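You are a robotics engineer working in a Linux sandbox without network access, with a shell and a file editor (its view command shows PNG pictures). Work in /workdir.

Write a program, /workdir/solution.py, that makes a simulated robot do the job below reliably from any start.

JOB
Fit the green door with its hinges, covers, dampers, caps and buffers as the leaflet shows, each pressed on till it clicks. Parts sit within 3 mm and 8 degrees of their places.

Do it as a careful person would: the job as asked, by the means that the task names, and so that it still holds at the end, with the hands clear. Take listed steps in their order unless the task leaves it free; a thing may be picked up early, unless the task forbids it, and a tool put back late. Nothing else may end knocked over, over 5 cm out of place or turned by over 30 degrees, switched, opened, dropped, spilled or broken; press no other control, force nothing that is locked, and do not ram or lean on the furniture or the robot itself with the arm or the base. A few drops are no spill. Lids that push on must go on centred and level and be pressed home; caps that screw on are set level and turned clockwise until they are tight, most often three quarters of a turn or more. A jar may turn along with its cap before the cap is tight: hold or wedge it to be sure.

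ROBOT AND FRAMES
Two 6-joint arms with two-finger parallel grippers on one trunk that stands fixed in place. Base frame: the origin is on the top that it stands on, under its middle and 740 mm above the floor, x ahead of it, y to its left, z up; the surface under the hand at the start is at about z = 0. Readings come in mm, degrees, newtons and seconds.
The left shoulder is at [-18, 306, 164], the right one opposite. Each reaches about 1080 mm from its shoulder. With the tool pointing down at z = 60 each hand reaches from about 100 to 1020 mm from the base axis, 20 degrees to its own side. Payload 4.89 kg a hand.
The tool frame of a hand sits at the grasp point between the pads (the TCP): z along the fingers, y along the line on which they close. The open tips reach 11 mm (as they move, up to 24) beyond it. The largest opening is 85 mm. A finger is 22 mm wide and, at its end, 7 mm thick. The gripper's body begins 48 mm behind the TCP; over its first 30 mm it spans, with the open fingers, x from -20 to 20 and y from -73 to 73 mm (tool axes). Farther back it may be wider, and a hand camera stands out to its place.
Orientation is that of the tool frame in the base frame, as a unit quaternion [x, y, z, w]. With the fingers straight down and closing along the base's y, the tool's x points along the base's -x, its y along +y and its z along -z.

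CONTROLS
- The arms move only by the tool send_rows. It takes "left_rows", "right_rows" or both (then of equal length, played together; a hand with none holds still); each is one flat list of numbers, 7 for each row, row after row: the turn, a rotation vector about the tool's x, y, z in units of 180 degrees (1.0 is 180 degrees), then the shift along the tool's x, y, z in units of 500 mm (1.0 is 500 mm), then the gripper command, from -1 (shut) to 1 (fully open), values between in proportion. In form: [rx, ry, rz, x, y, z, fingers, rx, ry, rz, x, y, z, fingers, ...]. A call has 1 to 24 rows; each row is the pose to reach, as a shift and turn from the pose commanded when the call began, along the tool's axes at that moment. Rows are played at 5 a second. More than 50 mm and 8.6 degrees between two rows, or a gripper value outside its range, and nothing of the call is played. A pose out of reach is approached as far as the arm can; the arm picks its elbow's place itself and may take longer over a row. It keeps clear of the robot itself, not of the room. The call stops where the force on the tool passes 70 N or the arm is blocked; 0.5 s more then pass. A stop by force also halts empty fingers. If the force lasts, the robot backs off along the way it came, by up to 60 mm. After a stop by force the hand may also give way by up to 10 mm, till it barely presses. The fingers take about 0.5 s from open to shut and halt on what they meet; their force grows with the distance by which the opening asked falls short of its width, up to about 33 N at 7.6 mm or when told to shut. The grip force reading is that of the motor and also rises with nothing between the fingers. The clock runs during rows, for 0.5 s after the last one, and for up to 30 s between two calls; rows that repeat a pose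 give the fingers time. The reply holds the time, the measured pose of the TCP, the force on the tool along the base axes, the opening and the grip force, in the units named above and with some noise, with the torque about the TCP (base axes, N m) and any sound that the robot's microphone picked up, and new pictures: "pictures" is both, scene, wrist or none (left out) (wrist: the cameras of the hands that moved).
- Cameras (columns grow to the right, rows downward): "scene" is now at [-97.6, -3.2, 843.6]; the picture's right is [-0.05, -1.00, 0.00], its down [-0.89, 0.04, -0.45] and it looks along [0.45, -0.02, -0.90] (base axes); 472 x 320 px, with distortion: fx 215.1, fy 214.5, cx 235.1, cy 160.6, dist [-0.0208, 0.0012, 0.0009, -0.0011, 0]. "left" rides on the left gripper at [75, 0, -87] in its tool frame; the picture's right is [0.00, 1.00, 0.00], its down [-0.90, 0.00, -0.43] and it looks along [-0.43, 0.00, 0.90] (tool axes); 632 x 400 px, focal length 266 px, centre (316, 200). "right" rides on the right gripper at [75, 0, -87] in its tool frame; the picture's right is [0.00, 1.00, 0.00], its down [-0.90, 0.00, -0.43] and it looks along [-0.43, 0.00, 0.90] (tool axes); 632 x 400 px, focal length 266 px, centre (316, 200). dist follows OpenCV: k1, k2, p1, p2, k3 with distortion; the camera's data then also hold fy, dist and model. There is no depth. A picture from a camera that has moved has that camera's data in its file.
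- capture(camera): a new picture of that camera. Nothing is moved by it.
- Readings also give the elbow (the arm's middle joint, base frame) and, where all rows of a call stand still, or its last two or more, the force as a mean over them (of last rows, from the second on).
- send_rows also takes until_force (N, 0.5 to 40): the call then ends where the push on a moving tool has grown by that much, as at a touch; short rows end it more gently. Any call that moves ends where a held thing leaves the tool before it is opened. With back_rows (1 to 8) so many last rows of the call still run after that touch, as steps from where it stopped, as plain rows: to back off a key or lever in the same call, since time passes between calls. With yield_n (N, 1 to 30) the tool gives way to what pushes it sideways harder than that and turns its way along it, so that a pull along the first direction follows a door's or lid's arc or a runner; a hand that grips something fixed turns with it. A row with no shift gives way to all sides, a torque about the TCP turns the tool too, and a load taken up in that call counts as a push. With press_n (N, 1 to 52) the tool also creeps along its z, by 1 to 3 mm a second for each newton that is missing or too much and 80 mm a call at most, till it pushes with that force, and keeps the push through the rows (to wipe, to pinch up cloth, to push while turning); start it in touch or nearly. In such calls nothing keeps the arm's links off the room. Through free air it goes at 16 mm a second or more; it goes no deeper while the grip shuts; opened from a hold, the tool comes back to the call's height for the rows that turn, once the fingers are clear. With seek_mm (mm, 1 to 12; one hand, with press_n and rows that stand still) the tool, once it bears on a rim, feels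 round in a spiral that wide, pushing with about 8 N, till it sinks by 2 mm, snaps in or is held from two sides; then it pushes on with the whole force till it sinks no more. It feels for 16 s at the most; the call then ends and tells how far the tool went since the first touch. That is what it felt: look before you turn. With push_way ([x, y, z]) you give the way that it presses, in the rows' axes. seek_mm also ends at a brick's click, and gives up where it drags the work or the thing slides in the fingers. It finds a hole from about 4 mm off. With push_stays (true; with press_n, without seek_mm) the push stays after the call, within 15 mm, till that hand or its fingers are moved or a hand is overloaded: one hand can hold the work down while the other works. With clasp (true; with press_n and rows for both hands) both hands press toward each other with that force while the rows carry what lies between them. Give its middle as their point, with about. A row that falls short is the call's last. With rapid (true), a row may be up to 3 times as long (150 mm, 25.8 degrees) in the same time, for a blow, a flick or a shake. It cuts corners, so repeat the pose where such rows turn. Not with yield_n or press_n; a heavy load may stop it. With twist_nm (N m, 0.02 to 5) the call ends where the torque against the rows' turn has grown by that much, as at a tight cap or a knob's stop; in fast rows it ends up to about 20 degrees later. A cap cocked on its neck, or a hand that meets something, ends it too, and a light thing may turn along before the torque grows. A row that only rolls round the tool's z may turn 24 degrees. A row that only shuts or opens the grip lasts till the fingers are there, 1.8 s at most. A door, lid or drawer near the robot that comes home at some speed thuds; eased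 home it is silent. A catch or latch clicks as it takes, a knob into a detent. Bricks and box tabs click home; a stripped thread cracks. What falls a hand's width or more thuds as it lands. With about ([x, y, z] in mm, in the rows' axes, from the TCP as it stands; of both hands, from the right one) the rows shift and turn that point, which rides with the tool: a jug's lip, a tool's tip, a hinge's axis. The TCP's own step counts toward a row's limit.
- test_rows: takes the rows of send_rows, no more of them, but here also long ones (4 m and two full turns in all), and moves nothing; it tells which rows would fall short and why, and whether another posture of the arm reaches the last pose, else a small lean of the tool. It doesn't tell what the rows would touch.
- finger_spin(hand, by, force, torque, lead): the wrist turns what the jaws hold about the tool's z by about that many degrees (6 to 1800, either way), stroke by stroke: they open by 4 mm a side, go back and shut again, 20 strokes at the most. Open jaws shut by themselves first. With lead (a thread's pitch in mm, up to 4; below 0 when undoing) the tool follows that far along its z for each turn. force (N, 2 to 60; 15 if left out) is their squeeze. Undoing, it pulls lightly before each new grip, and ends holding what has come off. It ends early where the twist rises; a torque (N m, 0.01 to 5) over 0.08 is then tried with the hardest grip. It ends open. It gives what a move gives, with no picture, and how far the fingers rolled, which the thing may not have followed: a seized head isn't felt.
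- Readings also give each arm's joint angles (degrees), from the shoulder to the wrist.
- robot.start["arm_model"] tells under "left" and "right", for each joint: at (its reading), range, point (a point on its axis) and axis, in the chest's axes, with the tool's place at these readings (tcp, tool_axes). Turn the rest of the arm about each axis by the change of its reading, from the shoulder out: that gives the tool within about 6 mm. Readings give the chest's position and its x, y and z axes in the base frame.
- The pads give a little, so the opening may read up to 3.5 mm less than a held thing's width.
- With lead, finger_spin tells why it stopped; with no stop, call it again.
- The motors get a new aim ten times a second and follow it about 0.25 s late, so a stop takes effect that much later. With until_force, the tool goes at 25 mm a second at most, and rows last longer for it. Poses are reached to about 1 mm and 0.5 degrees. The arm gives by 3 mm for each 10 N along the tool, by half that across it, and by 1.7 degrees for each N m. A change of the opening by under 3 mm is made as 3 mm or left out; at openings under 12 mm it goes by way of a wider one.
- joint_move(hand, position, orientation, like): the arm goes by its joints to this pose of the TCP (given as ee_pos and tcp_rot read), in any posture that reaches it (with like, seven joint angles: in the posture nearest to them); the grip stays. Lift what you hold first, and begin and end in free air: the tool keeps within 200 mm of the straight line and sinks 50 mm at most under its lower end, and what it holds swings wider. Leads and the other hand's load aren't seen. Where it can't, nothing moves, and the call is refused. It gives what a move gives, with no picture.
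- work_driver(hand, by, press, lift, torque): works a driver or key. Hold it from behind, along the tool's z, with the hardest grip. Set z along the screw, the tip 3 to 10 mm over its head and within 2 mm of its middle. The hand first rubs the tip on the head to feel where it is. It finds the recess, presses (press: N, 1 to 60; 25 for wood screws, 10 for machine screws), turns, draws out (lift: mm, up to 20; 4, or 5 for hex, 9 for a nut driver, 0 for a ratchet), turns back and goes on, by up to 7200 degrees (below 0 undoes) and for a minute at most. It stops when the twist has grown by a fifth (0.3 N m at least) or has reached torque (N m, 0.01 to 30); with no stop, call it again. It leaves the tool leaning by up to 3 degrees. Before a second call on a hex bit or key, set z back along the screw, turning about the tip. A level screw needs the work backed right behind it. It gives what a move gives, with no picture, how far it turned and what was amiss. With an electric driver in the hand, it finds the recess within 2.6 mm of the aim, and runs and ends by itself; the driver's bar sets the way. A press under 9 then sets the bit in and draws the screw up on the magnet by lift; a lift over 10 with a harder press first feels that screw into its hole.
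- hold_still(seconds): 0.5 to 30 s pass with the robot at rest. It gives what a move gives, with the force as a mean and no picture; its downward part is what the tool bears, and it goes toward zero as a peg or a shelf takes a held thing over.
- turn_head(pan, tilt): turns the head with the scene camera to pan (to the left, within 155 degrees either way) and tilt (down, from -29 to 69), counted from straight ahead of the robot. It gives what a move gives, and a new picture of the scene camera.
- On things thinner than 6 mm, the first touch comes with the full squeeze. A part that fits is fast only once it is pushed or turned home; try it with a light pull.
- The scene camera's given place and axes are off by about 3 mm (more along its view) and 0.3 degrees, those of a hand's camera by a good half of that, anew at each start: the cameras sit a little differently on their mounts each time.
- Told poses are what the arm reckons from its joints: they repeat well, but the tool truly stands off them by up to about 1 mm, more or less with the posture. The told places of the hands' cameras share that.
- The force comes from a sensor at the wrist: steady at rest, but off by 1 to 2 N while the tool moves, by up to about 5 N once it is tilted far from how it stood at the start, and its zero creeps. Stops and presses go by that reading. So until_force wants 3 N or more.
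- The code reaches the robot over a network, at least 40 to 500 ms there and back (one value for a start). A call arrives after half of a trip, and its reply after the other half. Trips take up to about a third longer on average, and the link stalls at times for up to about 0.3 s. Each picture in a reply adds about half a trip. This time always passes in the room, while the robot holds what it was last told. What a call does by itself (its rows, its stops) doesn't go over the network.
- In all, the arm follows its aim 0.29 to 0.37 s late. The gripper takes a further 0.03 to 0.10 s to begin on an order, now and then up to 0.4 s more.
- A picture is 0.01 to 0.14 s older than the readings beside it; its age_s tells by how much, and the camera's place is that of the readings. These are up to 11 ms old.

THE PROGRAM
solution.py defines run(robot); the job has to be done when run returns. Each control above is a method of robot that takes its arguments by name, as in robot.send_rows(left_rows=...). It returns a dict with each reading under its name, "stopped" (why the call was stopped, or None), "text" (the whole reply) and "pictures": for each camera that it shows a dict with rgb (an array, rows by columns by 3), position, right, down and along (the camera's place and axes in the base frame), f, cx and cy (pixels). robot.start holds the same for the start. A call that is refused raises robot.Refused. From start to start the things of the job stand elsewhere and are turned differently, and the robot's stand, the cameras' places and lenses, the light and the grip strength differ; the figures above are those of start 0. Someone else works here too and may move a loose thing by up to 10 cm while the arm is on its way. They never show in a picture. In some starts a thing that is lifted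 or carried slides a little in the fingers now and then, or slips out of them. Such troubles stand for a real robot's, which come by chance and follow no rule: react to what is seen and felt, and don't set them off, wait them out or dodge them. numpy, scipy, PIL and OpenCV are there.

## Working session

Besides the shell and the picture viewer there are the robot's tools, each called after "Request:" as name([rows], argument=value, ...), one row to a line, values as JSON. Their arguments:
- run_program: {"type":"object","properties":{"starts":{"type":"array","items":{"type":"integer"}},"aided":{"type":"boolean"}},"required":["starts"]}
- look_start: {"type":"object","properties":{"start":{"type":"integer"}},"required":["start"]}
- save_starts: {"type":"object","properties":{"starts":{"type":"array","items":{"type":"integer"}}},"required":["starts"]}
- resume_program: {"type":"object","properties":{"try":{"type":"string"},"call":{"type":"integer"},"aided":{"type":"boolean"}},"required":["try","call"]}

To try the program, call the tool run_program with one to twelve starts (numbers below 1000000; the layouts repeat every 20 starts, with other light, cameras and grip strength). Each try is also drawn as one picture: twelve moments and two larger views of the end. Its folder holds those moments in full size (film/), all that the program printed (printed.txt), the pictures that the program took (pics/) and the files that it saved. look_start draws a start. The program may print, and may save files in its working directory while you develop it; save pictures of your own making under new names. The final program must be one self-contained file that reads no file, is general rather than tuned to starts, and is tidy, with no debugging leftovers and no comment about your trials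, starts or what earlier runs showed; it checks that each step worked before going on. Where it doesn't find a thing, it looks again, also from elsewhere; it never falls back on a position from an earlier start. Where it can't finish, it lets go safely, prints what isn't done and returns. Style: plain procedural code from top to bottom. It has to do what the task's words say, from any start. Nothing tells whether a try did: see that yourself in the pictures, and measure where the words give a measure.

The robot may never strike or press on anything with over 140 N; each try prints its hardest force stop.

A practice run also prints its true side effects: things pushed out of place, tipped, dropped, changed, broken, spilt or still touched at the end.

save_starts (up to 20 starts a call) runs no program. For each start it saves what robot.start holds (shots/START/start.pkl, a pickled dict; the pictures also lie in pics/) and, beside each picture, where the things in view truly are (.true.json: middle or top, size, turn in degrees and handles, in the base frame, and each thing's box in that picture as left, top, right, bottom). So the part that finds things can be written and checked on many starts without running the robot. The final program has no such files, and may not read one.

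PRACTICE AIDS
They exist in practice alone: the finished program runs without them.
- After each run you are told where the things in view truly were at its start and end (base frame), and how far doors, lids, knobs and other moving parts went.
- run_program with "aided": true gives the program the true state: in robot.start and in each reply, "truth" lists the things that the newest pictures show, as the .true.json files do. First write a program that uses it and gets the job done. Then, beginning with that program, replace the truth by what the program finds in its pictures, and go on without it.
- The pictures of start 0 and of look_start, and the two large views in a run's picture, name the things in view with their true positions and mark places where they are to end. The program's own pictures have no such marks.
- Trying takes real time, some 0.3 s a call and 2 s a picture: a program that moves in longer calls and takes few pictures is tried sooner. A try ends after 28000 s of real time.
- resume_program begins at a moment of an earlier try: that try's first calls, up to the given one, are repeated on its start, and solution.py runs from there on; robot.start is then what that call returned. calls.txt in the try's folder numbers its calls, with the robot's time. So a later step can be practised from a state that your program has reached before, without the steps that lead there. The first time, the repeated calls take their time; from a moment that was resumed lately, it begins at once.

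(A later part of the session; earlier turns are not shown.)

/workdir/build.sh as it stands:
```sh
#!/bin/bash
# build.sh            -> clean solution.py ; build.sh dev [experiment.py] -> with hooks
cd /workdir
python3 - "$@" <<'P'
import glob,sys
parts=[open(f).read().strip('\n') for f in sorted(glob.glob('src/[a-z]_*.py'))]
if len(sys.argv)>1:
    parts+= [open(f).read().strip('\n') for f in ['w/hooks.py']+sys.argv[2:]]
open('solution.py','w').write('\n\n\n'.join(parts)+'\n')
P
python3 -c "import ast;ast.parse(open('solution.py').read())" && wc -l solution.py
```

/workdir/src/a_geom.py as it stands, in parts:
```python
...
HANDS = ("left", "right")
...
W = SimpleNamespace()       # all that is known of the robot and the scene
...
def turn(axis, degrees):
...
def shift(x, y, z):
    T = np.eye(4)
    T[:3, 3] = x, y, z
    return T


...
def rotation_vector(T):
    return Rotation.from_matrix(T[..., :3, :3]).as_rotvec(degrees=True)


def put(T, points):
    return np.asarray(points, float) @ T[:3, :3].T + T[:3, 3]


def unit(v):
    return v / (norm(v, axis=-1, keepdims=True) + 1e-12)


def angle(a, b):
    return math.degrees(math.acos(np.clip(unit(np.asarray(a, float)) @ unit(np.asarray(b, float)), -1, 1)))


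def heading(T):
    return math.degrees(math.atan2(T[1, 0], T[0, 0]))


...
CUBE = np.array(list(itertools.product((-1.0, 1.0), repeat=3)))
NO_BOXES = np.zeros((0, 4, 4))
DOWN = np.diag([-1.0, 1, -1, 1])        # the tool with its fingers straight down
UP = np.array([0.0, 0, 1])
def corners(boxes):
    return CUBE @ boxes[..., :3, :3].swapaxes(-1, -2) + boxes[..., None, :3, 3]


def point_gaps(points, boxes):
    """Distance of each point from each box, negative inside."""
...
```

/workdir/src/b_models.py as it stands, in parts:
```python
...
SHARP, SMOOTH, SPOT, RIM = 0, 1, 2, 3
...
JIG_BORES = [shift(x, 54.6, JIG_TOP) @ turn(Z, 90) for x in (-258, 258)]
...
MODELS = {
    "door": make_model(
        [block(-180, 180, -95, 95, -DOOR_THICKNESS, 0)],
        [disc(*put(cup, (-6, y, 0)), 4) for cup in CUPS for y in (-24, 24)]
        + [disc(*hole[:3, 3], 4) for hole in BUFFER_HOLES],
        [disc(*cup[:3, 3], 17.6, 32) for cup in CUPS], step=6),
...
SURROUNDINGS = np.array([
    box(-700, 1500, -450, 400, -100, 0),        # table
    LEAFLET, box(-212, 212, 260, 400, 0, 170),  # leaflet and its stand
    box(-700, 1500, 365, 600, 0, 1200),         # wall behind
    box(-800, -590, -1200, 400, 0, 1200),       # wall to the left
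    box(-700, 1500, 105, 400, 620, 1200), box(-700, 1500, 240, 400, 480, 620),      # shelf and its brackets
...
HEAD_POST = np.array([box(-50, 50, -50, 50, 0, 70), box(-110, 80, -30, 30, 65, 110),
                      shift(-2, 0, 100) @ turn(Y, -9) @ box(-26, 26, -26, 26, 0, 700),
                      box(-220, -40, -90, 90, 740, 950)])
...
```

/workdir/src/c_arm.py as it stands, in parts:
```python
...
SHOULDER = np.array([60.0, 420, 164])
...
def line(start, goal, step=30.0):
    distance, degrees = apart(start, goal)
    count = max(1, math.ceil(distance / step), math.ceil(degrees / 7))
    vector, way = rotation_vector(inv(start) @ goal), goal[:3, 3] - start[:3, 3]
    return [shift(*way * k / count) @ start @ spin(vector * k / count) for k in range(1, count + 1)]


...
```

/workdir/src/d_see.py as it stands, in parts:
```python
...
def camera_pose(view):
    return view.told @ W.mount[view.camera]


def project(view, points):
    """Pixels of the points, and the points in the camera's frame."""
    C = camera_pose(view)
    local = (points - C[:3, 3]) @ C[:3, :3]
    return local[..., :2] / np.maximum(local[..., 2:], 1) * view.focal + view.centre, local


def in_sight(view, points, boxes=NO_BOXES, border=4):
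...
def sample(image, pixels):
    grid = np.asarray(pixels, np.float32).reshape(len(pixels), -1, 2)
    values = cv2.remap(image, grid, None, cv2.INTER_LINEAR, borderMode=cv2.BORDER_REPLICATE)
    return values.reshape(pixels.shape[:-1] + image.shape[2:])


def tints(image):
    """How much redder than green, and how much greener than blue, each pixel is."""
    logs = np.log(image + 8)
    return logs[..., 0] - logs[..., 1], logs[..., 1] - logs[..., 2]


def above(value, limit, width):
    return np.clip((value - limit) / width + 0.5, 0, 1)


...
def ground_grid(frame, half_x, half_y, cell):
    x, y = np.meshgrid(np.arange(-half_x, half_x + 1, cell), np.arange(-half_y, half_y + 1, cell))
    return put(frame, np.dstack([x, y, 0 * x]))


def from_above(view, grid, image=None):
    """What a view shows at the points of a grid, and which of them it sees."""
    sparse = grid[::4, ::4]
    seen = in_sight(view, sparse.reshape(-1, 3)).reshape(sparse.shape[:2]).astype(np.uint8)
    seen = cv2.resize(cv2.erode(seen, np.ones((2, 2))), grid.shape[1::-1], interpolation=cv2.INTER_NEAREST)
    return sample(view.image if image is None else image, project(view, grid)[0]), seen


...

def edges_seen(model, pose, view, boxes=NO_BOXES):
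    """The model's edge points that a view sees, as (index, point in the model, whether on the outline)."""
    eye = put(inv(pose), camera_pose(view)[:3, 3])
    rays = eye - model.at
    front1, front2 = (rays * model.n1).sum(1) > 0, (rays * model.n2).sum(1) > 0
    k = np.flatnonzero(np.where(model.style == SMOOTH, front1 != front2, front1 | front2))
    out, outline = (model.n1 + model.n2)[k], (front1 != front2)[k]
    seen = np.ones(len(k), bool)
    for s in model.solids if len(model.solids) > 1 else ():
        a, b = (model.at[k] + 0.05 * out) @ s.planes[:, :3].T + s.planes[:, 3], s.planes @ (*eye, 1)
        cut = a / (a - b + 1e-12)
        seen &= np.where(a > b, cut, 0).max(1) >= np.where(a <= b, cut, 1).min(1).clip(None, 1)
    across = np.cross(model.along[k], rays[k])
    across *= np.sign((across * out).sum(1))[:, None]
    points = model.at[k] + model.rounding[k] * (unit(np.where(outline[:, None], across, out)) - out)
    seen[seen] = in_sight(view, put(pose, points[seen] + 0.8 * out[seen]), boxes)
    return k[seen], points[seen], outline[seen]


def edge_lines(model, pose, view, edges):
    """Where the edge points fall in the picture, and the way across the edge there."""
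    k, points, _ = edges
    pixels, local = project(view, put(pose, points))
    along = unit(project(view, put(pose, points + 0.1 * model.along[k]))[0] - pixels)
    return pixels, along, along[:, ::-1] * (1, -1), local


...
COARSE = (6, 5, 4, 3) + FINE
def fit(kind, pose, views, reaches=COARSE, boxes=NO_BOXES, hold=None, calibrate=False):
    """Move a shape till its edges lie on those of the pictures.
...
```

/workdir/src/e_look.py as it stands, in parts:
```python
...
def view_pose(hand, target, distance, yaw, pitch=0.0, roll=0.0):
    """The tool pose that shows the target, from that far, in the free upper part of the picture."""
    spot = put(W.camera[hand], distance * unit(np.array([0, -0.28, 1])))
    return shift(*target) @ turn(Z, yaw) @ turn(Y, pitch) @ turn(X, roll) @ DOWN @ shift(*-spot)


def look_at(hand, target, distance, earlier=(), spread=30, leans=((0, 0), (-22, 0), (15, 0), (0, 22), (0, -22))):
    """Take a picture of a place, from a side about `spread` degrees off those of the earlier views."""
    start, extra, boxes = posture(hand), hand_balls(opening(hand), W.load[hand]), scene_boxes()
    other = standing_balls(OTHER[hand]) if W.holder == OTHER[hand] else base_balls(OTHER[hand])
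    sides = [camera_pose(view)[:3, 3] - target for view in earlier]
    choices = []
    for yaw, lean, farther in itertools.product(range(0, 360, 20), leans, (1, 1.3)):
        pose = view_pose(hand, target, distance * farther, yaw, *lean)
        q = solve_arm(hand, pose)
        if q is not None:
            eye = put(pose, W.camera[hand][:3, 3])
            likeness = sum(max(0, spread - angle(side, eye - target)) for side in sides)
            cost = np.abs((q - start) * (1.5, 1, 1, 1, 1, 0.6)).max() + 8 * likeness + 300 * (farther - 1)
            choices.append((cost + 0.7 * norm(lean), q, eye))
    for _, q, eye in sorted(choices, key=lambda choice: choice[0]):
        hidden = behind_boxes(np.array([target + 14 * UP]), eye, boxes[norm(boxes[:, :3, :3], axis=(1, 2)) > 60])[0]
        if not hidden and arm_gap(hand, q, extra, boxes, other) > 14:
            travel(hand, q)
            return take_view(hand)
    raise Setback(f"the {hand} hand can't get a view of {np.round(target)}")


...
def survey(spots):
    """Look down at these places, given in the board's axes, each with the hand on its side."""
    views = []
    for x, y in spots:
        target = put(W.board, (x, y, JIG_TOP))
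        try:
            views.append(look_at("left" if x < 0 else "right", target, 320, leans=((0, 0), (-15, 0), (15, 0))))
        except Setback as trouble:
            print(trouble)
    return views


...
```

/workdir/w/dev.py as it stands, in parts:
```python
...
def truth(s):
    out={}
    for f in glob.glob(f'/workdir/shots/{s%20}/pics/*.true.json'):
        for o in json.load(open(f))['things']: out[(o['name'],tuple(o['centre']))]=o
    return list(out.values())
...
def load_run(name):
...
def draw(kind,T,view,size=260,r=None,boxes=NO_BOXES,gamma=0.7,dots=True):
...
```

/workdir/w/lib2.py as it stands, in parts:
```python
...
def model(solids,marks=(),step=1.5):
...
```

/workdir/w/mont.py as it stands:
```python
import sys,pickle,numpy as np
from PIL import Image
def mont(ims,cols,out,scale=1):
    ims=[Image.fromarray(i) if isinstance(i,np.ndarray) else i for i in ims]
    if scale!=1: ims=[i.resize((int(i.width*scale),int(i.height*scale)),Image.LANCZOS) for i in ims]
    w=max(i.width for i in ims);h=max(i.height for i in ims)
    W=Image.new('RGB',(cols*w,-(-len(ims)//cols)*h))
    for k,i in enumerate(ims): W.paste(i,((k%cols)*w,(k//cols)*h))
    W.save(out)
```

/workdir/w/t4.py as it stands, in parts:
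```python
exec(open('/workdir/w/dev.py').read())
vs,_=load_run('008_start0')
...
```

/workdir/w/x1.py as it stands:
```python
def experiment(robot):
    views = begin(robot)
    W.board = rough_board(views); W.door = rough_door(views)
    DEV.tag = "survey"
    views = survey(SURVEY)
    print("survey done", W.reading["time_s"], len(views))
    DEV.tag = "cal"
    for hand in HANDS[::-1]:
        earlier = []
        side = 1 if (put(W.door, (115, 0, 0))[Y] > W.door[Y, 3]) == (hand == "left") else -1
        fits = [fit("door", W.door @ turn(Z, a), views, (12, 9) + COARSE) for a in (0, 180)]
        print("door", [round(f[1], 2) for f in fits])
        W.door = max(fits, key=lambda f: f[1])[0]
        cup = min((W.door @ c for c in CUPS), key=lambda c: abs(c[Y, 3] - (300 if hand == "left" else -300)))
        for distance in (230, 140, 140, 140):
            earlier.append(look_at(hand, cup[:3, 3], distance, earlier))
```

View /workdir/w/a.png

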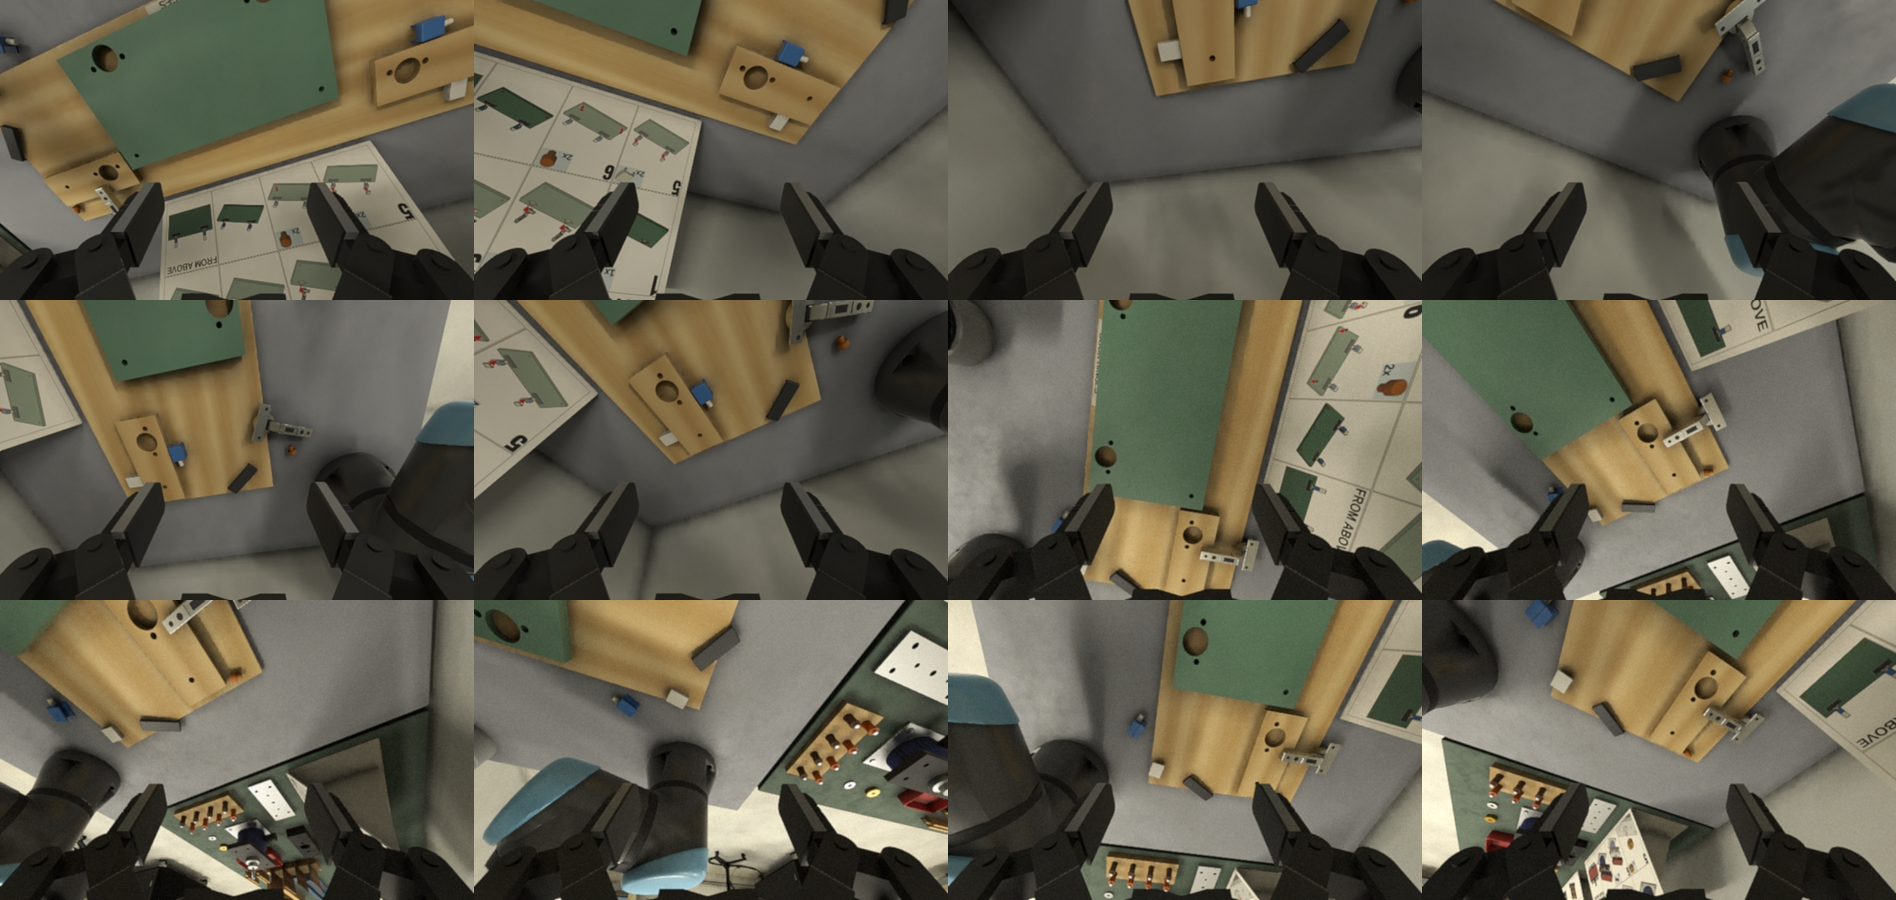

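```bash
cd /workdir; python3 - <<'E'
import re
p='src/e_look.py'; s=open(p).read()
s=s.replace('''    """The tool pose that shows the target, from that far, in the free upper part of the picture."""
    spot = put(W.camera[hand], distance * unit(np.array([0, -0.28, 1])))
    return shift(*target) @ turn(Z, yaw) @ turn(Y, pitch) @ turn(X, roll) @ DOWN @ shift(*-spot)''',
'''    """The tool pose that shows the target from that far, clear of the fingers; from above if it doesn't lean."""
    spot = put(W.camera[hand], distance * unit(np.array([0, -0.2, 1])))
    return shift(*target) @ turn(Z, yaw) @ turn(Y, pitch + 14) @ turn(X, roll) @ DOWN @ shift(*-spot)''')
s=s.replace("leans=((0, 0), (-22, 0), (15, 0), (0, 22), (0, -22))","leans=((-14, 0), (-35, 0), (10, 0), (-14, 25), (-14, -25))")
s=s.replace("leans=((0, 0), (-15, 0), (15, 0))","leans=((5, 0), (-14, 0), (20, 0))")
s=s.replace("cost + 0.7 * norm(lean)","cost + 1.5 * norm(np.subtract(lean, leans[0]))")
open(p,'w').write(s)
E
cat > src/d_tparts.py <<'E'
# ---------------------------------------------------------------- finding the parts

KINDS = ("hinge", "cover", "damper", "cap", "buffer")
TILTS = [turn(X, 0), turn(X, 20), turn(X, -20), turn(Y, 20), turn(Y, -20)]

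# For each kind: the point that stands out in a picture, how far the true one may be from it,
# the headings to try, and the ways in which it may lie, the usual ones first.
SEARCH = {
    "hinge": ((45, 0, 22), (27, 6, 9), range(0, 360, 9),
              [turn(Y, a) @ turn(X, b) for a in (-3, 14, 30) for b in (-17, 0, 17)],
              [turn(Y, a) @ turn(X, b) for a in (0, 18) for b in (-100, -65, 65, 100, 160, 180, 200)]),
    "cover": ((0, 0, 3), (6, 18, 6), range(0, 180, 10), TILTS, [turn(X, 180), turn(Y, 90), turn(Y, 45)]),
    "damper": ((0, 0, 3), (6, 6, 9), range(0, 360, 15),
               TILTS + [turn(X, 90), turn(X, -90), turn(Y, 90)], [turn(X, 180)]),
    "cap": ((0, 0, 3), (9, 9, 9), range(0, 360, 15), TILTS, [turn(X, 180), turn(X, 90), turn(Y, 90)]),
    "buffer": ((0, 0, 3), (6, 6, 6), range(0, 360, 20), [turn(Y, 93), turn(Y, 60)], [turn(X, 180), turn(X, 0)]),
}


def neutral(image):
    red, yellow = tints(image)
    return above(0.13, np.abs(red - 0.02), 0.06) * above(0.3, np.abs(yellow), 0.1)


def colour_map(kind, image, scale):
    """How much each pixel looks like a part of that kind, in a picture of `scale` pixels to the mm."""
    def around(operation, channel, size):
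        size = 2 * round(size * scale / 2) + 1
        return cv2.morphologyEx(channel, operation, np.ones((size, size), np.uint8))

    red, yellow = tints(image)
    if kind == "damper":
        return above(-red, 0.15, 0.1) * above(-yellow, 0.12, 0.1)
    if kind == "buffer":
        return above(red, 0.45, 0.14)
    if kind == "cover":
        ratio = (image[..., 0] + 5) / (around(cv2.MORPH_CLOSE, image[..., 0], 40) + 5)
        return neutral(image) * above(0.7, ratio, 0.25)
    if kind == "cap":
        ratio = (image[..., 2] + 5) / (around(cv2.MORPH_OPEN, image[..., 2], 42) + 5)
        return neutral(image) * above(ratio, 1.25, 0.3)
    filled = around(cv2.MORPH_CLOSE, image, 11)
    return neutral(filled) * neutral(image) * above(0.7, (image[..., 1] + 5) / (filled[..., 1] + 5), 0.3)


def find_seeds(kind, views, frame, half_x, half_y, count):
    """The points in an area where the views agree best on the colour of that kind."""
    maps = []
    for view in views:
        scale = view.focal[0] / max(camera_pose(view)[Z, 3], 120)
        blur = {"hinge": 6, "cover": 6, "buffer": 2.5}.get(kind, 4.5) * scale
        maps.append(cv2.GaussianBlur(colour_map(kind, view.image, scale).astype(np.float32), (0, 0), blur))
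    grids = np.array([ground_grid(shift(0, 0, z) @ frame, half_x, half_y, 3) for z in range(6, 62, 9)])
    votes, seen_from = [], [None] * len(views)
    for grid in grids[np.argsort(np.abs(grids[:, 0, 0, Z] - 25))]:
        total, weights = 0, 0.1
        for k, (view, image) in enumerate(zip(views, maps)):
            if seen_from[k] is None:
                rays = unit(camera_pose(view)[:3, 3] - grid)
                seen_from[k] = from_above(view, grid, image)[1] * rays[..., Z] ** 4
            if seen_from[k].any():
                total, weights = total + seen_from[k] * sample(image, project(view, grid)[0]), weights + seen_from[k]
        votes.append(total / weights * np.ones(grid.shape[:2]))
    points = grids[np.argsort(np.abs(grids[:, 0, 0, Z] - 25))].reshape(-1, 3)
    votes = np.ravel(votes)
    points, votes = points[votes > 0.04], votes[votes > 0.04]
    votes[point_gaps(points, np.concatenate([W.board @ SURROUNDINGS[1:], HEAD_POST[:2]])).min(1) < 12] = 0
    votes[norm(np.abs(points[:, :2]) - SHOULDER[:2], axis=1) < 70] = 0
    seeds = []
    while len(seeds) < count and votes.max(initial=0) > 0:
        seeds.append(points[votes.argmax()])
        votes[norm(points[:, :2] - seeds[-1][:2], axis=1) < max(22, 0.9 * MODELS[kind].radius)] = 0
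    return seeds


def best_views(views, point, count):
    """The nearest views that see a point, from sides that differ."""
    def cost(view):
        ray = camera_pose(view)[:3, 3] - point
        return norm(ray) * (1.6 - 0.6 * unit(ray)[Z]) + sum(
            max(0, 20 - angle(ray, camera_pose(other)[:3, 3] - point)) * 6 for other in chosen)

    left, chosen = [view for view in views if in_sight(view, point[None], border=12)[0]], []
    while left and len(chosen) < count:
        chosen.append(left.pop(int(np.argmin([cost(view) for view in left]))))
    return chosen


def cut_out(view, point, radius, scale):
    """The part of a view round a point, at `scale` pixels to the mm."""
    pixel, local = project(view, point)
    zoom, size = scale * local[Z] / view.focal[0], round(2 * radius * scale * 1.3)
    image = cv2.GaussianBlur(view.image, (0, 0), 0.4 / zoom) if zoom < 0.8 else view.image
    warp = np.c_[np.eye(2) * zoom, size / 2 - zoom * pixel]
    return SimpleNamespace(**{**vars(view), "focal": view.focal * zoom, "centre": warp @ (*view.centre, 1),
                              "image": cv2.warpAffine(image, warp, (size, size), borderMode=cv2.BORDER_REPLICATE)})


def edge_maps(image):
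    """For eight ways across an edge, how clear such an edge is at or next to each pixel."""
    dx, dy = (cv2.Sobel(image, cv2.CV_32F, *order, scale=1 / 8) for order in ((1, 0), (0, 1)))
    level, maps = image.mean(2) + 20, []
    for a in np.arange(8) * np.pi / 8:
        across, along = (norm(c * dx + s * dy, axis=2) for c, s in ((np.cos(a), np.sin(a)), (-np.sin(a), np.cos(a))))
        clear = np.clip((across - 0.8 * along) / level / 0.14, 0, 1).astype(np.float32)
        maps.append(cv2.GaussianBlur(cv2.dilate(clear, np.ones((3, 3))), (0, 0), 0.8))
    return np.array(maps)


def body_map(kind, patch, scale):
    """Where a patch has the colour of the body of such a part."""
    return (neutral(patch.image) if kind == "hinge" else colour_map(kind, patch.image, scale)).astype(np.float32)


def body_points(kind):
    return np.concatenate([put(s.box, CUBE * 0.5) for s in MODELS[kind].solids[:2 if kind == "hinge" else 1]])


def colour_share(kind, pose, views, boxes=NO_BOXES):
    shares = []
    for view in views:
        patch = cut_out(view, put(pose, MODELS[kind].middle), MODELS[kind].radius + 35, 0.8)
        points = put(pose, body_points(kind))
        points = points[in_sight(view, points, boxes)]
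        if len(points):
            shares += list(sample(body_map(kind, patch, 0.8), project(patch, points)[0]))
    return float(np.mean(shares)) if shares else 0.0


def rough_poses(kind, seed, views, attitudes, count):
    """The poses round a seed point that match the edges and the colours best."""
    model, (anchor, spread, headings, *_) = MODELS[kind], SEARCH[kind]
    moves = np.array(list(itertools.product(*(np.arange(-s, s + 1.0, 3) for s in spread))))
    poses = [shift(*seed) @ turn(Z, a) @ attitude @ shift(*-np.array(anchor)) for attitude in attitudes for a in headings]
    scores = np.zeros((len(poses), len(moves)))
    for view in views:
        patch = cut_out(view, seed, 1.4 * model.radius + 35, 0.8)
        maps = np.concatenate([edge_maps(patch.image), body_map(kind, patch, 0.8)[None]])
        size, origin = maps.shape[1], project(patch, seed)[0]
        for k, pose in enumerate(poses):
            edges = edges_seen(model, pose, view, quick=True)
            if len(edges[0]) < 5:
                continue
            pixels, _, across, _ = edge_lines(model, pose, patch, edges)
            body = project(patch, put(pose, body_points(kind)))[0]
            layers = np.r_[np.round(np.arctan2(across[:, 1], across[:, 0]) * 8 / np.pi) % 8, np.full(len(body), 8)]
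            weights = np.where(edges[2], 1, 0.5) + 1.5 * (model.style[edges[0]] == SPOT)
            weights = np.r_[weights / weights.sum(), np.full(len(body), 0.4 / len(body))]
            index = (layers * size ** 2 + np.concatenate([pixels, body]).round() @ (1, size)).astype(int)
            steps = ((project(patch, seed + moves @ pose[:3, :3].T)[0] - origin).round() @ (1, size)).astype(int)
            scores[k] += maps.take(steps[:, None] + index, mode="clip") @ weights
    found = []
    for k in np.argsort(-scores.max(1)):
        pose = poses[k] @ shift(*moves[scores[k].argmax()])
        if all(differs(kind, pose, other) > 9 for other in found):
            found.append(pose)
        if len(found) == count:
            break
    return found


def twins(kind):
    """The turns that leave a part looking and fitting the same."""
    return [turn(Z, a) for a in range(0, 360, {"cover": 180, "cap": 180, "buffer": 15}.get(kind, 360))]


def differs(kind, A, B):
    """The farthest that a corner of a part's shape lies apart at two poses."""
    points = MODELS[kind].points
    return min(norm(put(A @ twin, points) - put(B, points), axis=1).max() for twin in twins(kind))


def ground_boxes():
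    boxes = [W.board @ SURROUNDINGS[:1], W.board @ MODELS["board"].boxes]
    return np.concatenate(boxes + ([W.door @ MODELS["door"].boxes] if W.door is not None else []))


def merit(kind, pose, score, views):
    """How far a fit is to be believed: by its edges, its colour, and by how it rests on the ground."""
    points = put(pose, MODELS[kind].points)
    sunk = any(norm((inv(hole) @ pose)[:2, 3]) < 13 for hole in [W.board @ bore for bore in JIG_BORES])
    gap = point_gaps(points, ground_boxes()[:2] if sunk else ground_boxes()).min()
    return (score * (0.35 + 0.65 * min(1, 1.3 * colour_share(kind, pose, views)))
            * np.interp(gap, (-12, -3, 4, 25), (0.5, 1, 1, 0.5)))


def locate(kind, seed, views):
    """The best pose for a part of that kind near a point, and its merit."""
    views, best = best_views(views, seed, 4), (None, 0.0)
    for attitudes, favour in zip(SEARCH[kind][3:], (1, 0.92)):
        for pose in rough_poses(kind, seed, views[:3], attitudes, 5) if views else ():
            pose, score = fit(kind, pose, views, (4, 4, 3, 3, 2, 2, 1.5, 1.5), ground_boxes()[2:])
            value = merit(kind, pose, score, views) * favour
            if value > best[1]:
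                best = pose, value
    return best
E
python3 - <<'E'
p='/workdir/src/d_see.py'; s=open(p).read()
s=s.replace('''def edges_seen(model, pose, view, boxes=NO_BOXES):
    """The model's edge points that a view sees, as (index, point in the model, whether on the outline)."""''','''def edges_seen(model, pose, view, boxes=NO_BOXES, quick=False):
    """The model's edge points that a view sees, as (index, point in the model, whether on the outline).

    With `quick`, only every third point is taken, and only the shape itself hides any.
    """''')
s=s.replace("front1 | front2))\n    out,","front1 | front2))[::3 if quick else 1]\n    out,")
s=s.replace('''    across = np.cross(model.along[k], rays[k])
''','''    if quick:
        return k[seen], model.at[k][seen], outline[seen]
    across = np.cross(model.along[k], rays[k])
''')
open(p,'w').write(s)
E
cat > w/t5.py <<'E'
exec(open('/workdir/w/dev.py').read())
NAMES={'hinge':'cup hinge','cover':'cup cover','damper':'hinge damper','cap':'arm cap','buffer':'door buffer'}
for name in sys.argv[1:]:
    vs,_=load_run(name); s=int(name.split('start')[1]); T=truth(s); sv=[v for v in vs if v.tag=='survey']
    t0=time.time()
    W.board,sb=fit('board',W.board,sv,(9,7)+COARSE,W.door@MODELS['door'].boxes)
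    for _ in range(2): W.door,sd=fit('door',W.door,vs,COARSE,calibrate=True)
    W.board,sb=fit('board',W.board,sv,COARSE,W.door@MODELS['door'].boxes)
    print(name,'board',W.board[:3,3],round(heading(W.board),1),round(sb,2),'door',W.door[:3,3],round(heading(W.door),1),round(angle(W.door[:3,2],UP),2),round(sd,2),[o['centre'] for o in T if 'door' in o['name'] and 'green' in o['name']][0],[np.r_[W.mount[h][:3,3],rotation_vector(W.mount[h])] for h in HANDS],round(time.time()-t0,1))
    ims=[]
    for kind in KINDS:
        t0=time.time(); seeds=find_seeds(kind,sv,W.board@shift(0,-20,0),520,260,4); t1=time.time()
        out=[]
        for seed in seeds:
            P,m=locate(kind,seed,sv)
            if P is None: continue
            c=put(P,MODELS[kind].middle); tt=[o for o in T if o['name']==NAMES[kind]]
            o=min(tt,key=lambda o:norm(c-o['centre'])) if tt else None
            e=norm(c-o['centre']) if o else 99
            out.append(f"{m:.2f}"+(f"[e{e:.1f} y{(heading(P)-90-o['yaw']+90)%180-90:.0f} t{angle(P[:3,2],UP):.0f}/{o['tilt']}]" if e<15 else f"({c[0]:.0f},{c[1]:.0f},{c[2]:.0f})"))
            ims.append(draw(kind,P,best_views(sv,seed,1)[0],180))
        print('  ',kind,' '.join(out),round(t1-t0,1),round(time.time()-t1,1))
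    mont(ims,10,'/workdir/w/a.png')
E
python3 w/t5.py 008_start3 008_start2 008_start1 008_start0
```

```text
008_start3 board [364.98  89.78  -0.81] -90.1 0.69 door [329.98  90.1   34.01] -90.2 0.05 0.66 [330.0, 90.0, 25.0] [array([-0.24,  0.63, -0.37,  0.27, -0.08,  0.11]), array([ 1.38,  0.25, -1.83, -0.17, -0.24, -0.  ])] 0.6
   hinge 0.55[e1.4 y0 t9/9] 0.43[e1.4 y1 t25/24] 0.15(105,-368,16) 0.4 8.2
   cover 0.61[e2.2 y0 t14/0] 0.78[e1.8 y-2 t15/13] 0.78[e1.8 y-2 t15/13] 0.18(546,233,60) 0.5 2.1
   damper 0.74[e1.3 y0 t1/0] 0.81[e0.3 y-0 t2/0] 0.18(318,343,43) 0.11(332,353,41) 0.3 2.2
   cap 0.78[e0.7 y0 t1/0] 0.79[e0.8 y-1 t3/0] 0.31(521,-95,20) 0.38(517,-72,21) 0.4 1.9
   buffer 0.58(266,317,13) 0.38[e5.6 y-46 t7/93] 0.06(603,236,21) 0.13(588,178,13) 0.3 0.8
008_start2 board [364.43  89.54  -0.62] -90.0 0.69 door [313.61  51.75  34.52] 93.6 0.03 0.64 [314.0, 52.0, 25.0] [array([ 0.73,  0.33, -2.87,  0.03, -0.08,  0.11]), array([-1.35,  0.69,  1.  ,  0.05, -0.18, -0.07])] 0.6
   hinge 0.56[e1.4 y-0 t16/16] 0.59[e1.2 y9 t34/33] 0.16(123,-360,21) 0.17(413,-313,25) 0.3 11.0
   cover 0.78[e0.7 y-1 t4/3] 0.50(204,392,14) 0.83[e0.9 y-1 t11/4] 0.78[e0.7 y-1 t4/3] 0.5 2.3
   damper 0.82[e1.0 y-1 t3/0] 0.80[e0.8 y1 t5/0] 0.21(478,462,51) 0.27(496,-241,34) 0.3 2.4
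   cap 0.40(316,-196,25) 0.41(539,-106,12) 0.37(517,-62,22) 0.44(535,-25,21) 0.4 1.9
   buffer 0.63[e1.2 y38 t91/93] 0.69[e1.6 y41 t89/93] 0.22(497,-81,36) 0.19(588,207,10) 0.3 1.0
008_start1 board [314.94  39.33  -1.9 ] -90.0 0.64 door [255.97  57.65  33.38] -53.1 0.05 0.71 [256.0, 58.0, 25.0] [array([-0.63,  0.9 ,  0.08,  0.02, -0.02,  0.12]), array([ 0.05,  2.28,  1.96, -0.01,  0.11, -0.15])] 0.7
   hinge 0.61[e1.8 y-0 t3/3] 0.59[e1.9 y0 t4/4] 0.18(302,175,5) 0.25(118,-353,27) 0.4 11.4
   cover 0.74[e1.8 y-0 t4/4] 0.73[e1.8 y-0 t4/4] 0.77[e1.9 y-2 t15/13] 0.77[e1.9 y-2 t15/13] 0.5 2.3
   damper 0.82[e1.5 y-0 t2/0] 0.79[e1.9 y-1 t1/0] 0.35(439,432,34) 0.17(206,-170,37) 0.3 2.5
   cap 0.87[e1.3 y-0 t2/0] 0.42(484,235,13) 0.35(468,-143,21) 0.26(480,153,32) 0.5 2.1
   buffer 0.71(237,350,14) 0.67(195,-273,15) 0.08(492,68,47) 0.03(210,-243,54) 0.3 1.1
008_start0 board [365.43 -10.65  -2.01] -90.1 0.66 door [329.3  -35.42  32.48] 90.5 0.09 0.66 [329.0, -35.0, 25.0] [array([ 1.53, -2.37,  4.06, -0.36, -0.3 , -0.05]), array([ 1.46, -2.8 , -0.02, -0.01, -0.19, -0.02])] 0.7
   hinge 0.54[e3.5 y-3 t22/22] 0.51[e3.7 y1 t3/3] 0.18(122,-356,25) 0.23(511,-318,17) 0.4 11.5
   cover 0.75[e3.3 y1 t6/0] 0.75[e3.3 y1 t6/0] 0.38(191,286,17) 0.36(188,287,15) 0.4 2.1
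   damper 0.68[e2.6 y-1 t4/0] 0.71[e1.9 y2 t90/90] 0.68[e2.7 y-1 t4/0] 0.46[e11.4 y-0 t14/0] 0.3 2.3
   cap 0.37(522,-145,14) 0.35(535,-177,20) 0.38(535,-198,19) 0.38(224,254,14) 0.4 2.0
   buffer 0.44(175,316,4) 0.32[e2.5 y69 t82/93] 0.11(185,302,31) 0.07(595,73,26) 0.3 1.0
```

```bash
cd /workdir; python3 - <<'E'
p='src/e_look.py'; s=open(p).read()
s=s.replace('''def look_at(hand, target, distance, earlier=(), spread=30, leans=((-14, 0), (-35, 0), (10, 0), (-14, 25), (-14, -25))):
    """Take a picture of a place, from a side about `spread` degrees off those of the earlier views."""''',
'''LEANS = ((-14, 0), (-35, 0), (10, 0), (28, 0), (-14, 25), (-14, -25))


def look_at(hand, target, distance, earlier=(), spread=30, twist=0, leans=LEANS):
    """Take a picture of a place, if it can be `spread` degrees aside and `twist` round from the earlier views."""''')
s=s.replace('''            cost = np.abs''','''            likeness += sum(max(0, twist - angle(view.tool[:3, X], pose[:3, X])) for view in earlier) / 2
            cost = np.abs''')
open(p,'w').write(s)
p='src/d_tparts.py'; s=open(p).read()
s=s.replace('''        ratio = (image[..., 2] + 5) / (around(cv2.MORPH_OPEN, image[..., 2], 42) + 5)
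''','''        size = 2 * round(28 * scale) + 1
        lines = (np.ones((1, size)), np.ones((size, 1)), np.eye(size * 3 // 4 | 1), np.eye(size * 3 // 4 | 1)[::-1])
        ground = np.max([cv2.morphologyEx(image[..., 2], cv2.MORPH_OPEN, k.astype(np.uint8)) for k in lines], 0)
        ratio = (image[..., 2] + 5) / (ground + 5)
''')
s=s.replace("max(22, 0.9 * MODELS[kind].radius)","max(24, 1.15 * MODELS[kind].radius)")
open(p,'w').write(s)
p='w/x1.py'; s=open(p).read()
s=s.replace('''        for distance in (230, 140, 140, 140):
            earlier.append(look_at(hand, cup[:3, 3], distance, earlier))''','''        for distance in (140, 140, 140, 200):
            earlier.append(look_at(hand, cup[:3, 3], distance, earlier, 40, 60))''')
open(p,'w').write(s)
E
python3 w/t5.py 008_start3 008_start2 008_start1 008_start0 | grep -E "cap|cover"; ./build.sh dev w/x1.py
```

```text
   cover 0.61[e2.2 y0 t14/0] 0.78[e1.8 y-2 t15/13] 0.79[e1.7 y-2 t15/13] 0.18(546,233,60) 0.5 2.1
   cap 0.78[e0.7 y0 t1/0] 0.78[e0.7 y-1 t3/0] 0.28(520,430,27) 0.47(342,-277,19) 0.4 2.0
   cover 0.78[e0.7 y-1 t4/3] 0.50(204,392,14) 0.83[e0.9 y-1 t11/4] 0.82[e1.0 y-1 t9/4] 0.5 2.4
   cap 0.72[e0.9 y0 t3/0] 0.72[e2.0 y-2 t24/23] 0.42(249,-217,22) 0.39(272,-212,34) 0.4 1.8
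   cover 0.74[e1.8 y-0 t4/4] 0.77[e1.9 y-2 t15/13] 0.32(310,157,11) 0.65[e3.8 y-1 t8/13] 0.5 2.2
   cap 0.87[e1.3 y-0 t2/0] 0.78[e0.9 y-0 t3/0] 0.51(394,-218,32) 0.37(176,-11,3) 0.4 1.8
   cover 0.75[e3.3 y1 t6/0] 0.69[e3.3 y1 t6/0] 0.38(191,286,17) 0.36(189,287,16) 0.5 2.0
   cap 0.81[e4.3 y-1 t3/0] 0.79[e1.6 y-0 t1/0] 0.43(463,-290,38) 0.40(452,-294,30) 0.4 2.0
1133 solution.py
```

Request:
run_program(starts=[4,8,10,12,16,17])

```text
start 4: the program ran to its end; ended at 65 s after 43 calls; force stops 0; side effects: none; picture: runs/009_start4/film.png
truly, at the start (base frame, mm): green cupboard door middle [309.0, 162.0, 22.0], turned -168.0 degrees; cup hinge middle [387.0, 482.0, 22.0], turned 153.0 degrees; cup hinge middle [479.0, -274.0, 26.0], turned 129.0 degrees; cup cover middle [511.0, 358.0, 12.0], turned -48.0 degrees; cup cover middle [246.0, -258.0, 13.0], turned 50.0 degrees; hinge damper middle [284.0, 464.0, 20.0], turned 173.0 degrees; hinge damper middle [301.0, -154.0, 20.0], turned 144.0 degrees; arm cap middle [314.0, 382.0, 15.0], turned -22.0 degrees; arm cap middle [232.0, -139.0, 15.0], turned 103.0 degrees; door buffer middle [524.0, 446.0, 7.0], turned 17.0 degrees; leaflet middle [625.0, 90.0, 133.0], turned -90.0 degrees; hinge parts board middle [365.0, 90.0, 13.0], turned -90.0 degrees; pad plate middle [395.0, -625.0, 5.0], turned -90.0 degrees; leaflet middle [559.0, -750.0, 133.0], turned -90.0 degrees
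truly, at the end (base frame, mm): green cupboard door middle [309.0, 162.0, 22.0], turned -168.0 degrees; cup hinge middle [387.0, 482.0, 22.0], turned 153.0 degrees; cup hinge middle [479.0, -274.0, 26.0], turned 129.0 degrees; cup cover middle [511.0, 358.0, 12.0], turned -48.0 degrees; cup cover middle [246.0, -258.0, 13.0], turned 50.0 degrees; hinge damper middle [284.0, 464.0, 20.0], turned 173.0 degrees; hinge damper middle [301.0, -154.0, 20.0], turned 144.0 degrees; arm cap middle [314.0, 382.0, 15.0], turned -22.0 degrees; arm cap middle [232.0, -139.0, 15.0], turned 103.0 degrees; door buffer middle [252.0, -188.0, 16.0], turned -165.0 degrees; hinge parts board middle [365.0, 90.0, 13.0], turned -90.0 degrees; leaflet middle [625.0, 90.0, 133.0], turned -90.0 degrees; cracked rubber mount middle [248.0, -555.0, 28.0], turned -90.0 degrees; cracked rubber mount middle [203.0, -555.0, 28.0], turned -90.0 degrees; spares block middle [225.0, -575.0, 8.0], turned -90.0 degrees; new rubber mount middle [248.0, -595.0, 28.0], turned -90.0 degrees
survey done 26.9 12
door [0.4, 0.5]
door [0.5, 0.4]
dev: sim 65.3 real 92 cpu 2 views 20

start 8: the program ran to its end; ended at 69 s after 40 calls; force stops 0; side effects: none; picture: runs/009_start8/film.png
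truly, at the start (base frame, mm): green cupboard door middle [280.0, 90.0, 25.0], turned -90.0 degrees; cup hinge middle [296.0, 338.0, 22.0], turned -156.0 degrees; cup hinge middle [416.0, -283.0, 26.0], turned 86.0 degrees; cup cover middle [224.0, 477.0, 12.0], turned 94.0 degrees; cup cover middle [295.0, -166.0, 13.0], turned 105.0 degrees; hinge damper middle [281.0, 467.0, 20.0], turned 139.0 degrees; hinge damper middle [146.0, -253.0, 20.0], turned 105.0 degrees; arm cap middle [173.0, 390.0, 15.0], turned -51.0 degrees; arm cap middle [238.0, -263.0, 15.0], turned -148.0 degrees; leaflet middle [575.0, 90.0, 133.0], turned -90.0 degrees; leaflet middle [509.0, -750.0, 133.0], turned -90.0 degrees; pad plate middle [345.0, -625.0, 5.0], turned -90.0 degrees; hinge parts board middle [315.0, 90.0, 13.0], turned -90.0 degrees
truly, at the end (base frame, mm): green cupboard door middle [280.0, 90.0, 25.0], turned -90.0 degrees; cup hinge middle [296.0, 338.0, 22.0], turned -156.0 degrees; cup hinge middle [416.0, -283.0, 26.0], turned 86.0 degrees; cup cover middle [224.0, 477.0, 12.0], turned 94.0 degrees; cup cover middle [295.0, -166.0, 13.0], turned 105.0 degrees; hinge damper middle [281.0, 467.0, 20.0], turned 139.0 degrees; hinge damper middle [146.0, -253.0, 20.0], turned 105.0 degrees; arm cap middle [173.0, 390.0, 15.0], turned -51.0 degrees; arm cap middle [238.0, -263.0, 15.0], turned -148.0 degrees; door buffer middle [170.0, -184.0, 15.0], turned 145.0 degrees; hinge parts board middle [315.0, 90.0, 13.0], turned -90.0 degrees; leaflet middle [575.0, 90.0, 133.0], turned -90.0 degrees
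survey done 34.2 12
door [0.34, 0.46]
door [0.46, 0.34]
dev: sim 68.7 real 94 cpu 2 views 20

start 10: the program ran to its end; ended at 70 s after 43 calls; force stops 0; side effects: none; picture: runs/009_start10/film.png
truly, at the start (base frame, mm): green cupboard door middle [248.0, -1.0, 22.0], turned 175.0 degrees; cup hinge middle [257.0, 307.0, 24.0], turned 12.0 degrees; cup hinge middle [403.0, -268.0, 32.0], turned -90.0 degrees; cup cover middle [246.0, 376.0, 13.0], turned 139.0 degrees; cup cover middle [198.0, -353.0, 13.0], turned 44.0 degrees; hinge damper middle [384.0, 408.0, 12.0], turned -106.0 degrees; hinge damper middle [284.0, -296.0, 20.0], turned -138.0 degrees; arm cap middle [456.0, 357.0, 15.0], turned -112.0 degrees; arm cap middle [280.0, -358.0, 15.0], turned -105.0 degrees; door buffer middle [422.0, -348.0, 16.0], turned 136.0 degrees; leaflet middle [575.0, -10.0, 133.0], turned -90.0 degrees; hinge parts board middle [315.0, -10.0, 13.0], turned -90.0 degrees; cracked rubber mount middle [243.0, -655.0, 28.0], turned -90.0 degrees; cracked rubber mount middle [198.0, -655.0, 28.0], turned -90.0 degrees; new rubber mount middle [243.0, -695.0, 28.0], turned -90.0 degrees; new rubber mount middle [198.0, -695.0, 28.0], turned -90.0 degrees
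truly, at the end (base frame, mm): green cupboard door middle [248.0, -1.0, 22.0], turned 175.0 degrees; cup hinge middle [257.0, 307.0, 24.0], turned 12.0 degrees; cup hinge middle [403.0, -268.0, 32.0], turned -90.0 degrees; cup cover middle [246.0, 376.0, 13.0], turned 139.0 degrees; cup cover middle [198.0, -353.0, 13.0], turned 44.0 degrees; hinge damper middle [384.0, 408.0, 12.0], turned -106.0 degrees; hinge damper middle [284.0, -296.0, 20.0], turned -138.0 degrees; arm cap middle [456.0, 357.0, 15.0], turned -112.0 degrees; arm cap middle [280.0, -358.0, 15.0], turned -105.0 degrees; door buffer middle [166.0, 292.0, 16.0], turned 175.0 degrees; door buffer middle [422.0, -348.0, 16.0], turned 136.0 degrees; hinge parts board middle [315.0, -10.0, 13.0], turned -90.0 degrees; leaflet middle [575.0, -10.0, 133.0], turned -90.0 degrees
survey done 28.6 12
door [0.6, 0.48]
door [0.6, 0.48]
dev: sim 69.3 real 88 cpu 3 views 20

start 12: the program ran to its end; ended at 55 s after 40 calls; force stops 0; side effects: none; picture: runs/009_start12/film.png
truly, at the start (base frame, mm): green cupboard door middle [414.0, 38.0, 25.0], turned -91.0 degrees; cup hinge middle [494.0, 370.0, 22.0], turned 169.0 degrees; cup hinge middle [520.0, -285.0, 19.0], turned -129.0 degrees; cup cover middle [229.0, 306.0, 13.0], turned -113.0 degrees; cup cover middle [368.0, -366.0, 10.0], turned -90.0 degrees; hinge damper middle [316.0, 269.0, 20.0], turned 163.0 degrees; hinge damper middle [313.0, -235.0, 20.0], turned -4.0 degrees; arm cap middle [356.0, 412.0, 15.0], turned 138.0 degrees; arm cap middle [231.0, -300.0, 15.0], turned 139.0 degrees; door buffer middle [282.0, -164.0, 16.0], turned -48.0 degrees; hinge parts board middle [365.0, 40.0, 13.0], turned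 -90.0 degrees; leaflet middle [625.0, 40.0, 133.0], turned -90.0 degrees; pad plate middle [395.0, -675.0, 5.0], turned -90.0 degrees; leaflet middle [559.0, -800.0, 133.0], turned -90.0 degrees; spares block middle [225.0, -625.0, 8.0], turned -90.0 degrees
truly, at the end (base frame, mm): green cupboard door middle [414.0, 38.0, 25.0], turned -91.0 degrees; cup hinge middle [494.0, 370.0, 22.0], turned 169.0 degrees; cup hinge middle [520.0, -285.0, 19.0], turned -129.0 degrees; cup cover middle [229.0, 306.0, 13.0], turned -113.0 degrees; cup cover middle [368.0, -366.0, 10.0], turned -90.0 degrees; hinge damper middle [316.0, 269.0, 20.0], turned 163.0 degrees; hinge damper middle [313.0, -235.0, 20.0], turned -4.0 degrees; arm cap middle [356.0, 412.0, 15.0], turned 138.0 degrees; arm cap middle [231.0, -300.0, 15.0], turned 139.0 degrees; door buffer middle [237.0, 406.0, 16.0], turned -79.0 degrees; door buffer middle [282.0, -164.0, 16.0], turned -48.0 degrees; hinge parts board middle [365.0, 40.0, 13.0], turned -90.0 degrees; leaflet middle [625.0, 40.0, 133.0], turned -90.0 degrees
survey done 27.7 12
door [0.38, 0.51]
door [0.51, 0.38]
dev: sim 54.7 real 75 cpu 2 views 20

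start 16: the program ran to its end; ended at 83 s after 45 calls; force stops 0; side effects: none; picture: runs/009_start16/film.png
truly, at the start (base frame, mm): green cupboard door middle [326.0, 183.0, 22.0], turned 7.0 degrees; cup hinge middle [531.0, 479.0, 17.0], turned -21.0 degrees; cup hinge middle [255.0, -253.0, 22.0], turned -73.0 degrees; cup cover middle [295.0, -158.0, 13.0], turned 172.0 degrees; hinge damper middle [224.0, 334.0, 20.0], turned 10.0 degrees; hinge damper middle [494.0, -199.0, 20.0], turned -58.0 degrees; arm cap middle [213.0, -97.0, 10.0], turned -23.0 degrees; door buffer middle [505.0, 3.0, 16.0], turned 28.0 degrees; leaflet middle [625.0, 90.0, 133.0], turned -90.0 degrees; hinge parts board middle [365.0, 90.0, 13.0], turned -90.0 degrees; cracked rubber mount middle [293.0, -555.0, 28.0], turned -90.0 degrees; cracked rubber mount middle [248.0, -555.0, 28.0], turned -90.0 degrees; new rubber mount middle [293.0, -595.0, 28.0], turned -90.0 degrees
truly, at the end (base frame, mm): green cupboard door middle [326.0, 183.0, 22.0], turned 7.0 degrees; cup hinge middle [531.0, 479.0, 17.0], turned -21.0 degrees; cup hinge middle [255.0, -253.0, 22.0], turned -73.0 degrees; cup cover middle [240.0, 454.0, 12.0], turned -19.0 degrees; cup cover middle [295.0, -158.0, 13.0], turned 172.0 degrees; hinge damper middle [224.0, 334.0, 20.0], turned 10.0 degrees; hinge damper middle [494.0, -199.0, 20.0], turned -58.0 degrees; arm cap middle [365.0, 501.0, 10.0], turned 151.0 degrees; arm cap middle [213.0, -97.0, 10.0], turned -23.0 degrees; door buffer middle [298.0, 375.0, 16.0], turned 63.0 degrees; hinge parts board middle [365.0, 90.0, 13.0], turned -90.0 degrees; leaflet middle [625.0, 90.0, 133.0], turned -90.0 degrees
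survey done 31.5 12
door [0.55, 0.43]
door [0.55, 0.43]
dev: sim 82.2 real 110 cpu 3 views 20

start 17: the program ran to its end; ended at 72 s after 41 calls; force stops 0; side effects: none; picture: runs/009_start17/film.png
truly, at the start (base frame, mm): green cupboard door middle [303.0, 60.0, 22.0], turned 173.0 degrees; cup hinge middle [192.0, 261.0, 16.0], turned 146.0 degrees; cup hinge middle [268.0, -202.0, 22.0], turned -116.0 degrees; cup cover middle [228.0, 229.0, 13.0], turned -122.0 degrees; cup cover middle [225.0, -280.0, 12.0], turned 18.0 degrees; hinge damper middle [346.0, 266.0, 20.0], turned -117.0 degrees; hinge damper middle [297.0, -317.0, 20.0], turned -68.0 degrees; arm cap middle [521.0, 255.0, 10.0], turned -165.0 degrees; arm cap middle [501.0, -343.0, 15.0], turned -11.0 degrees; door buffer middle [282.0, 352.0, 16.0], turned 96.0 degrees; door buffer middle [298.0, -362.0, 16.0], turned -178.0 degrees; hinge parts board middle [365.0, -10.0, 13.0], turned -90.0 degrees; leaflet middle [625.0, -10.0, 133.0], turned -90.0 degrees; cracked rubber mount middle [293.0, -655.0, 28.0], turned -90.0 degrees; new rubber mount middle [293.0, -695.0, 28.0], turned -90.0 degrees; pad plate middle [395.0, -725.0, 5.0], turned -90.0 degrees
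truly, at the end (base frame, mm): green cupboard door middle [303.0, 60.0, 22.0], turned 173.0 degrees; cup hinge middle [192.0, 261.0, 16.0], turned 146.0 degrees; cup hinge middle [268.0, -202.0, 22.0], turned -116.0 degrees; cup cover middle [228.0, 229.0, 13.0], turned -122.0 degrees; cup cover middle [225.0, -280.0, 12.0], turned 18.0 degrees; hinge damper middle [346.0, 266.0, 20.0], turned -117.0 degrees; hinge damper middle [297.0, -317.0, 20.0], turned -68.0 degrees; arm cap middle [521.0, 255.0, 10.0], turned -165.0 degrees; arm cap middle [501.0, -343.0, 15.0], turned -11.0 degrees; door buffer middle [282.0, 352.0, 16.0], turned 96.0 degrees; hinge parts board middle [365.0, -10.0, 13.0], turned -90.0 degrees; leaflet middle [625.0, -10.0, 133.0], turned -90.0 degrees
survey done 34.5 12
door [0.47, 0.38]
door [0.47, 0.38]
dev: sim 71.0 real 94 cpu 2 views 20
```

```bash
cd /workdir; cat > w/t6.py <<'E'
exec(open('/workdir/w/dev.py').read())
ims=[]
for name in ['009_start4','009_start10','009_start16','009_start17']:
    vs,_=load_run(name); sv=[v for v in vs if v.tag=='survey']
    W.board,sb=fit('board',W.board,sv,(9,7)+COARSE,W.door@MODELS['door'].boxes,hold=(shift(*W.board[:2,3],0)@turn(Z,-90),[0,0,1e4,1e6,1e6,0]))
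    g=ground_grid(W.board@shift(0,0,15)@turn(X,180),470,210,1); tot=0; ww=1e-9
    for v in vs:
        im,seen=from_above(v,g); r=unit(camera_pose(v)[:3,3]-g); w=(seen*r[...,2]**30+1e-12)[...,None]; tot=tot+im*w; ww=ww+w
    im=(255*((tot/ww)/255)**.7).astype(np.uint8)
    for x in range(-400,401,50): cv2.line(im,(x+470,0),(x+470,8),(255,0,0)); cv2.putText(im,str(x),(x+460,20),0,0.35,(255,255,0))
    for y in range(-200,201,50): cv2.line(im,(0,210-y),(8,210-y),(255,0,0)); cv2.putText(im,str(y),(10,214-y),0,0.35,(255,255,0))
    for b in MODELS['board'].boxes:
        c=corners(b); cv2.rectangle(im,(int(c[:,0].min()+470),int(210-c[:,1].min())),(int(c[:,0].max()+470),int(210-c[:,1].max())),(255,0,255))
    ims.append(im)
mont(ims,2,'/workdir/w/a.png')
E
python3 w/t6.py && echo ok
```

```text
ok
```

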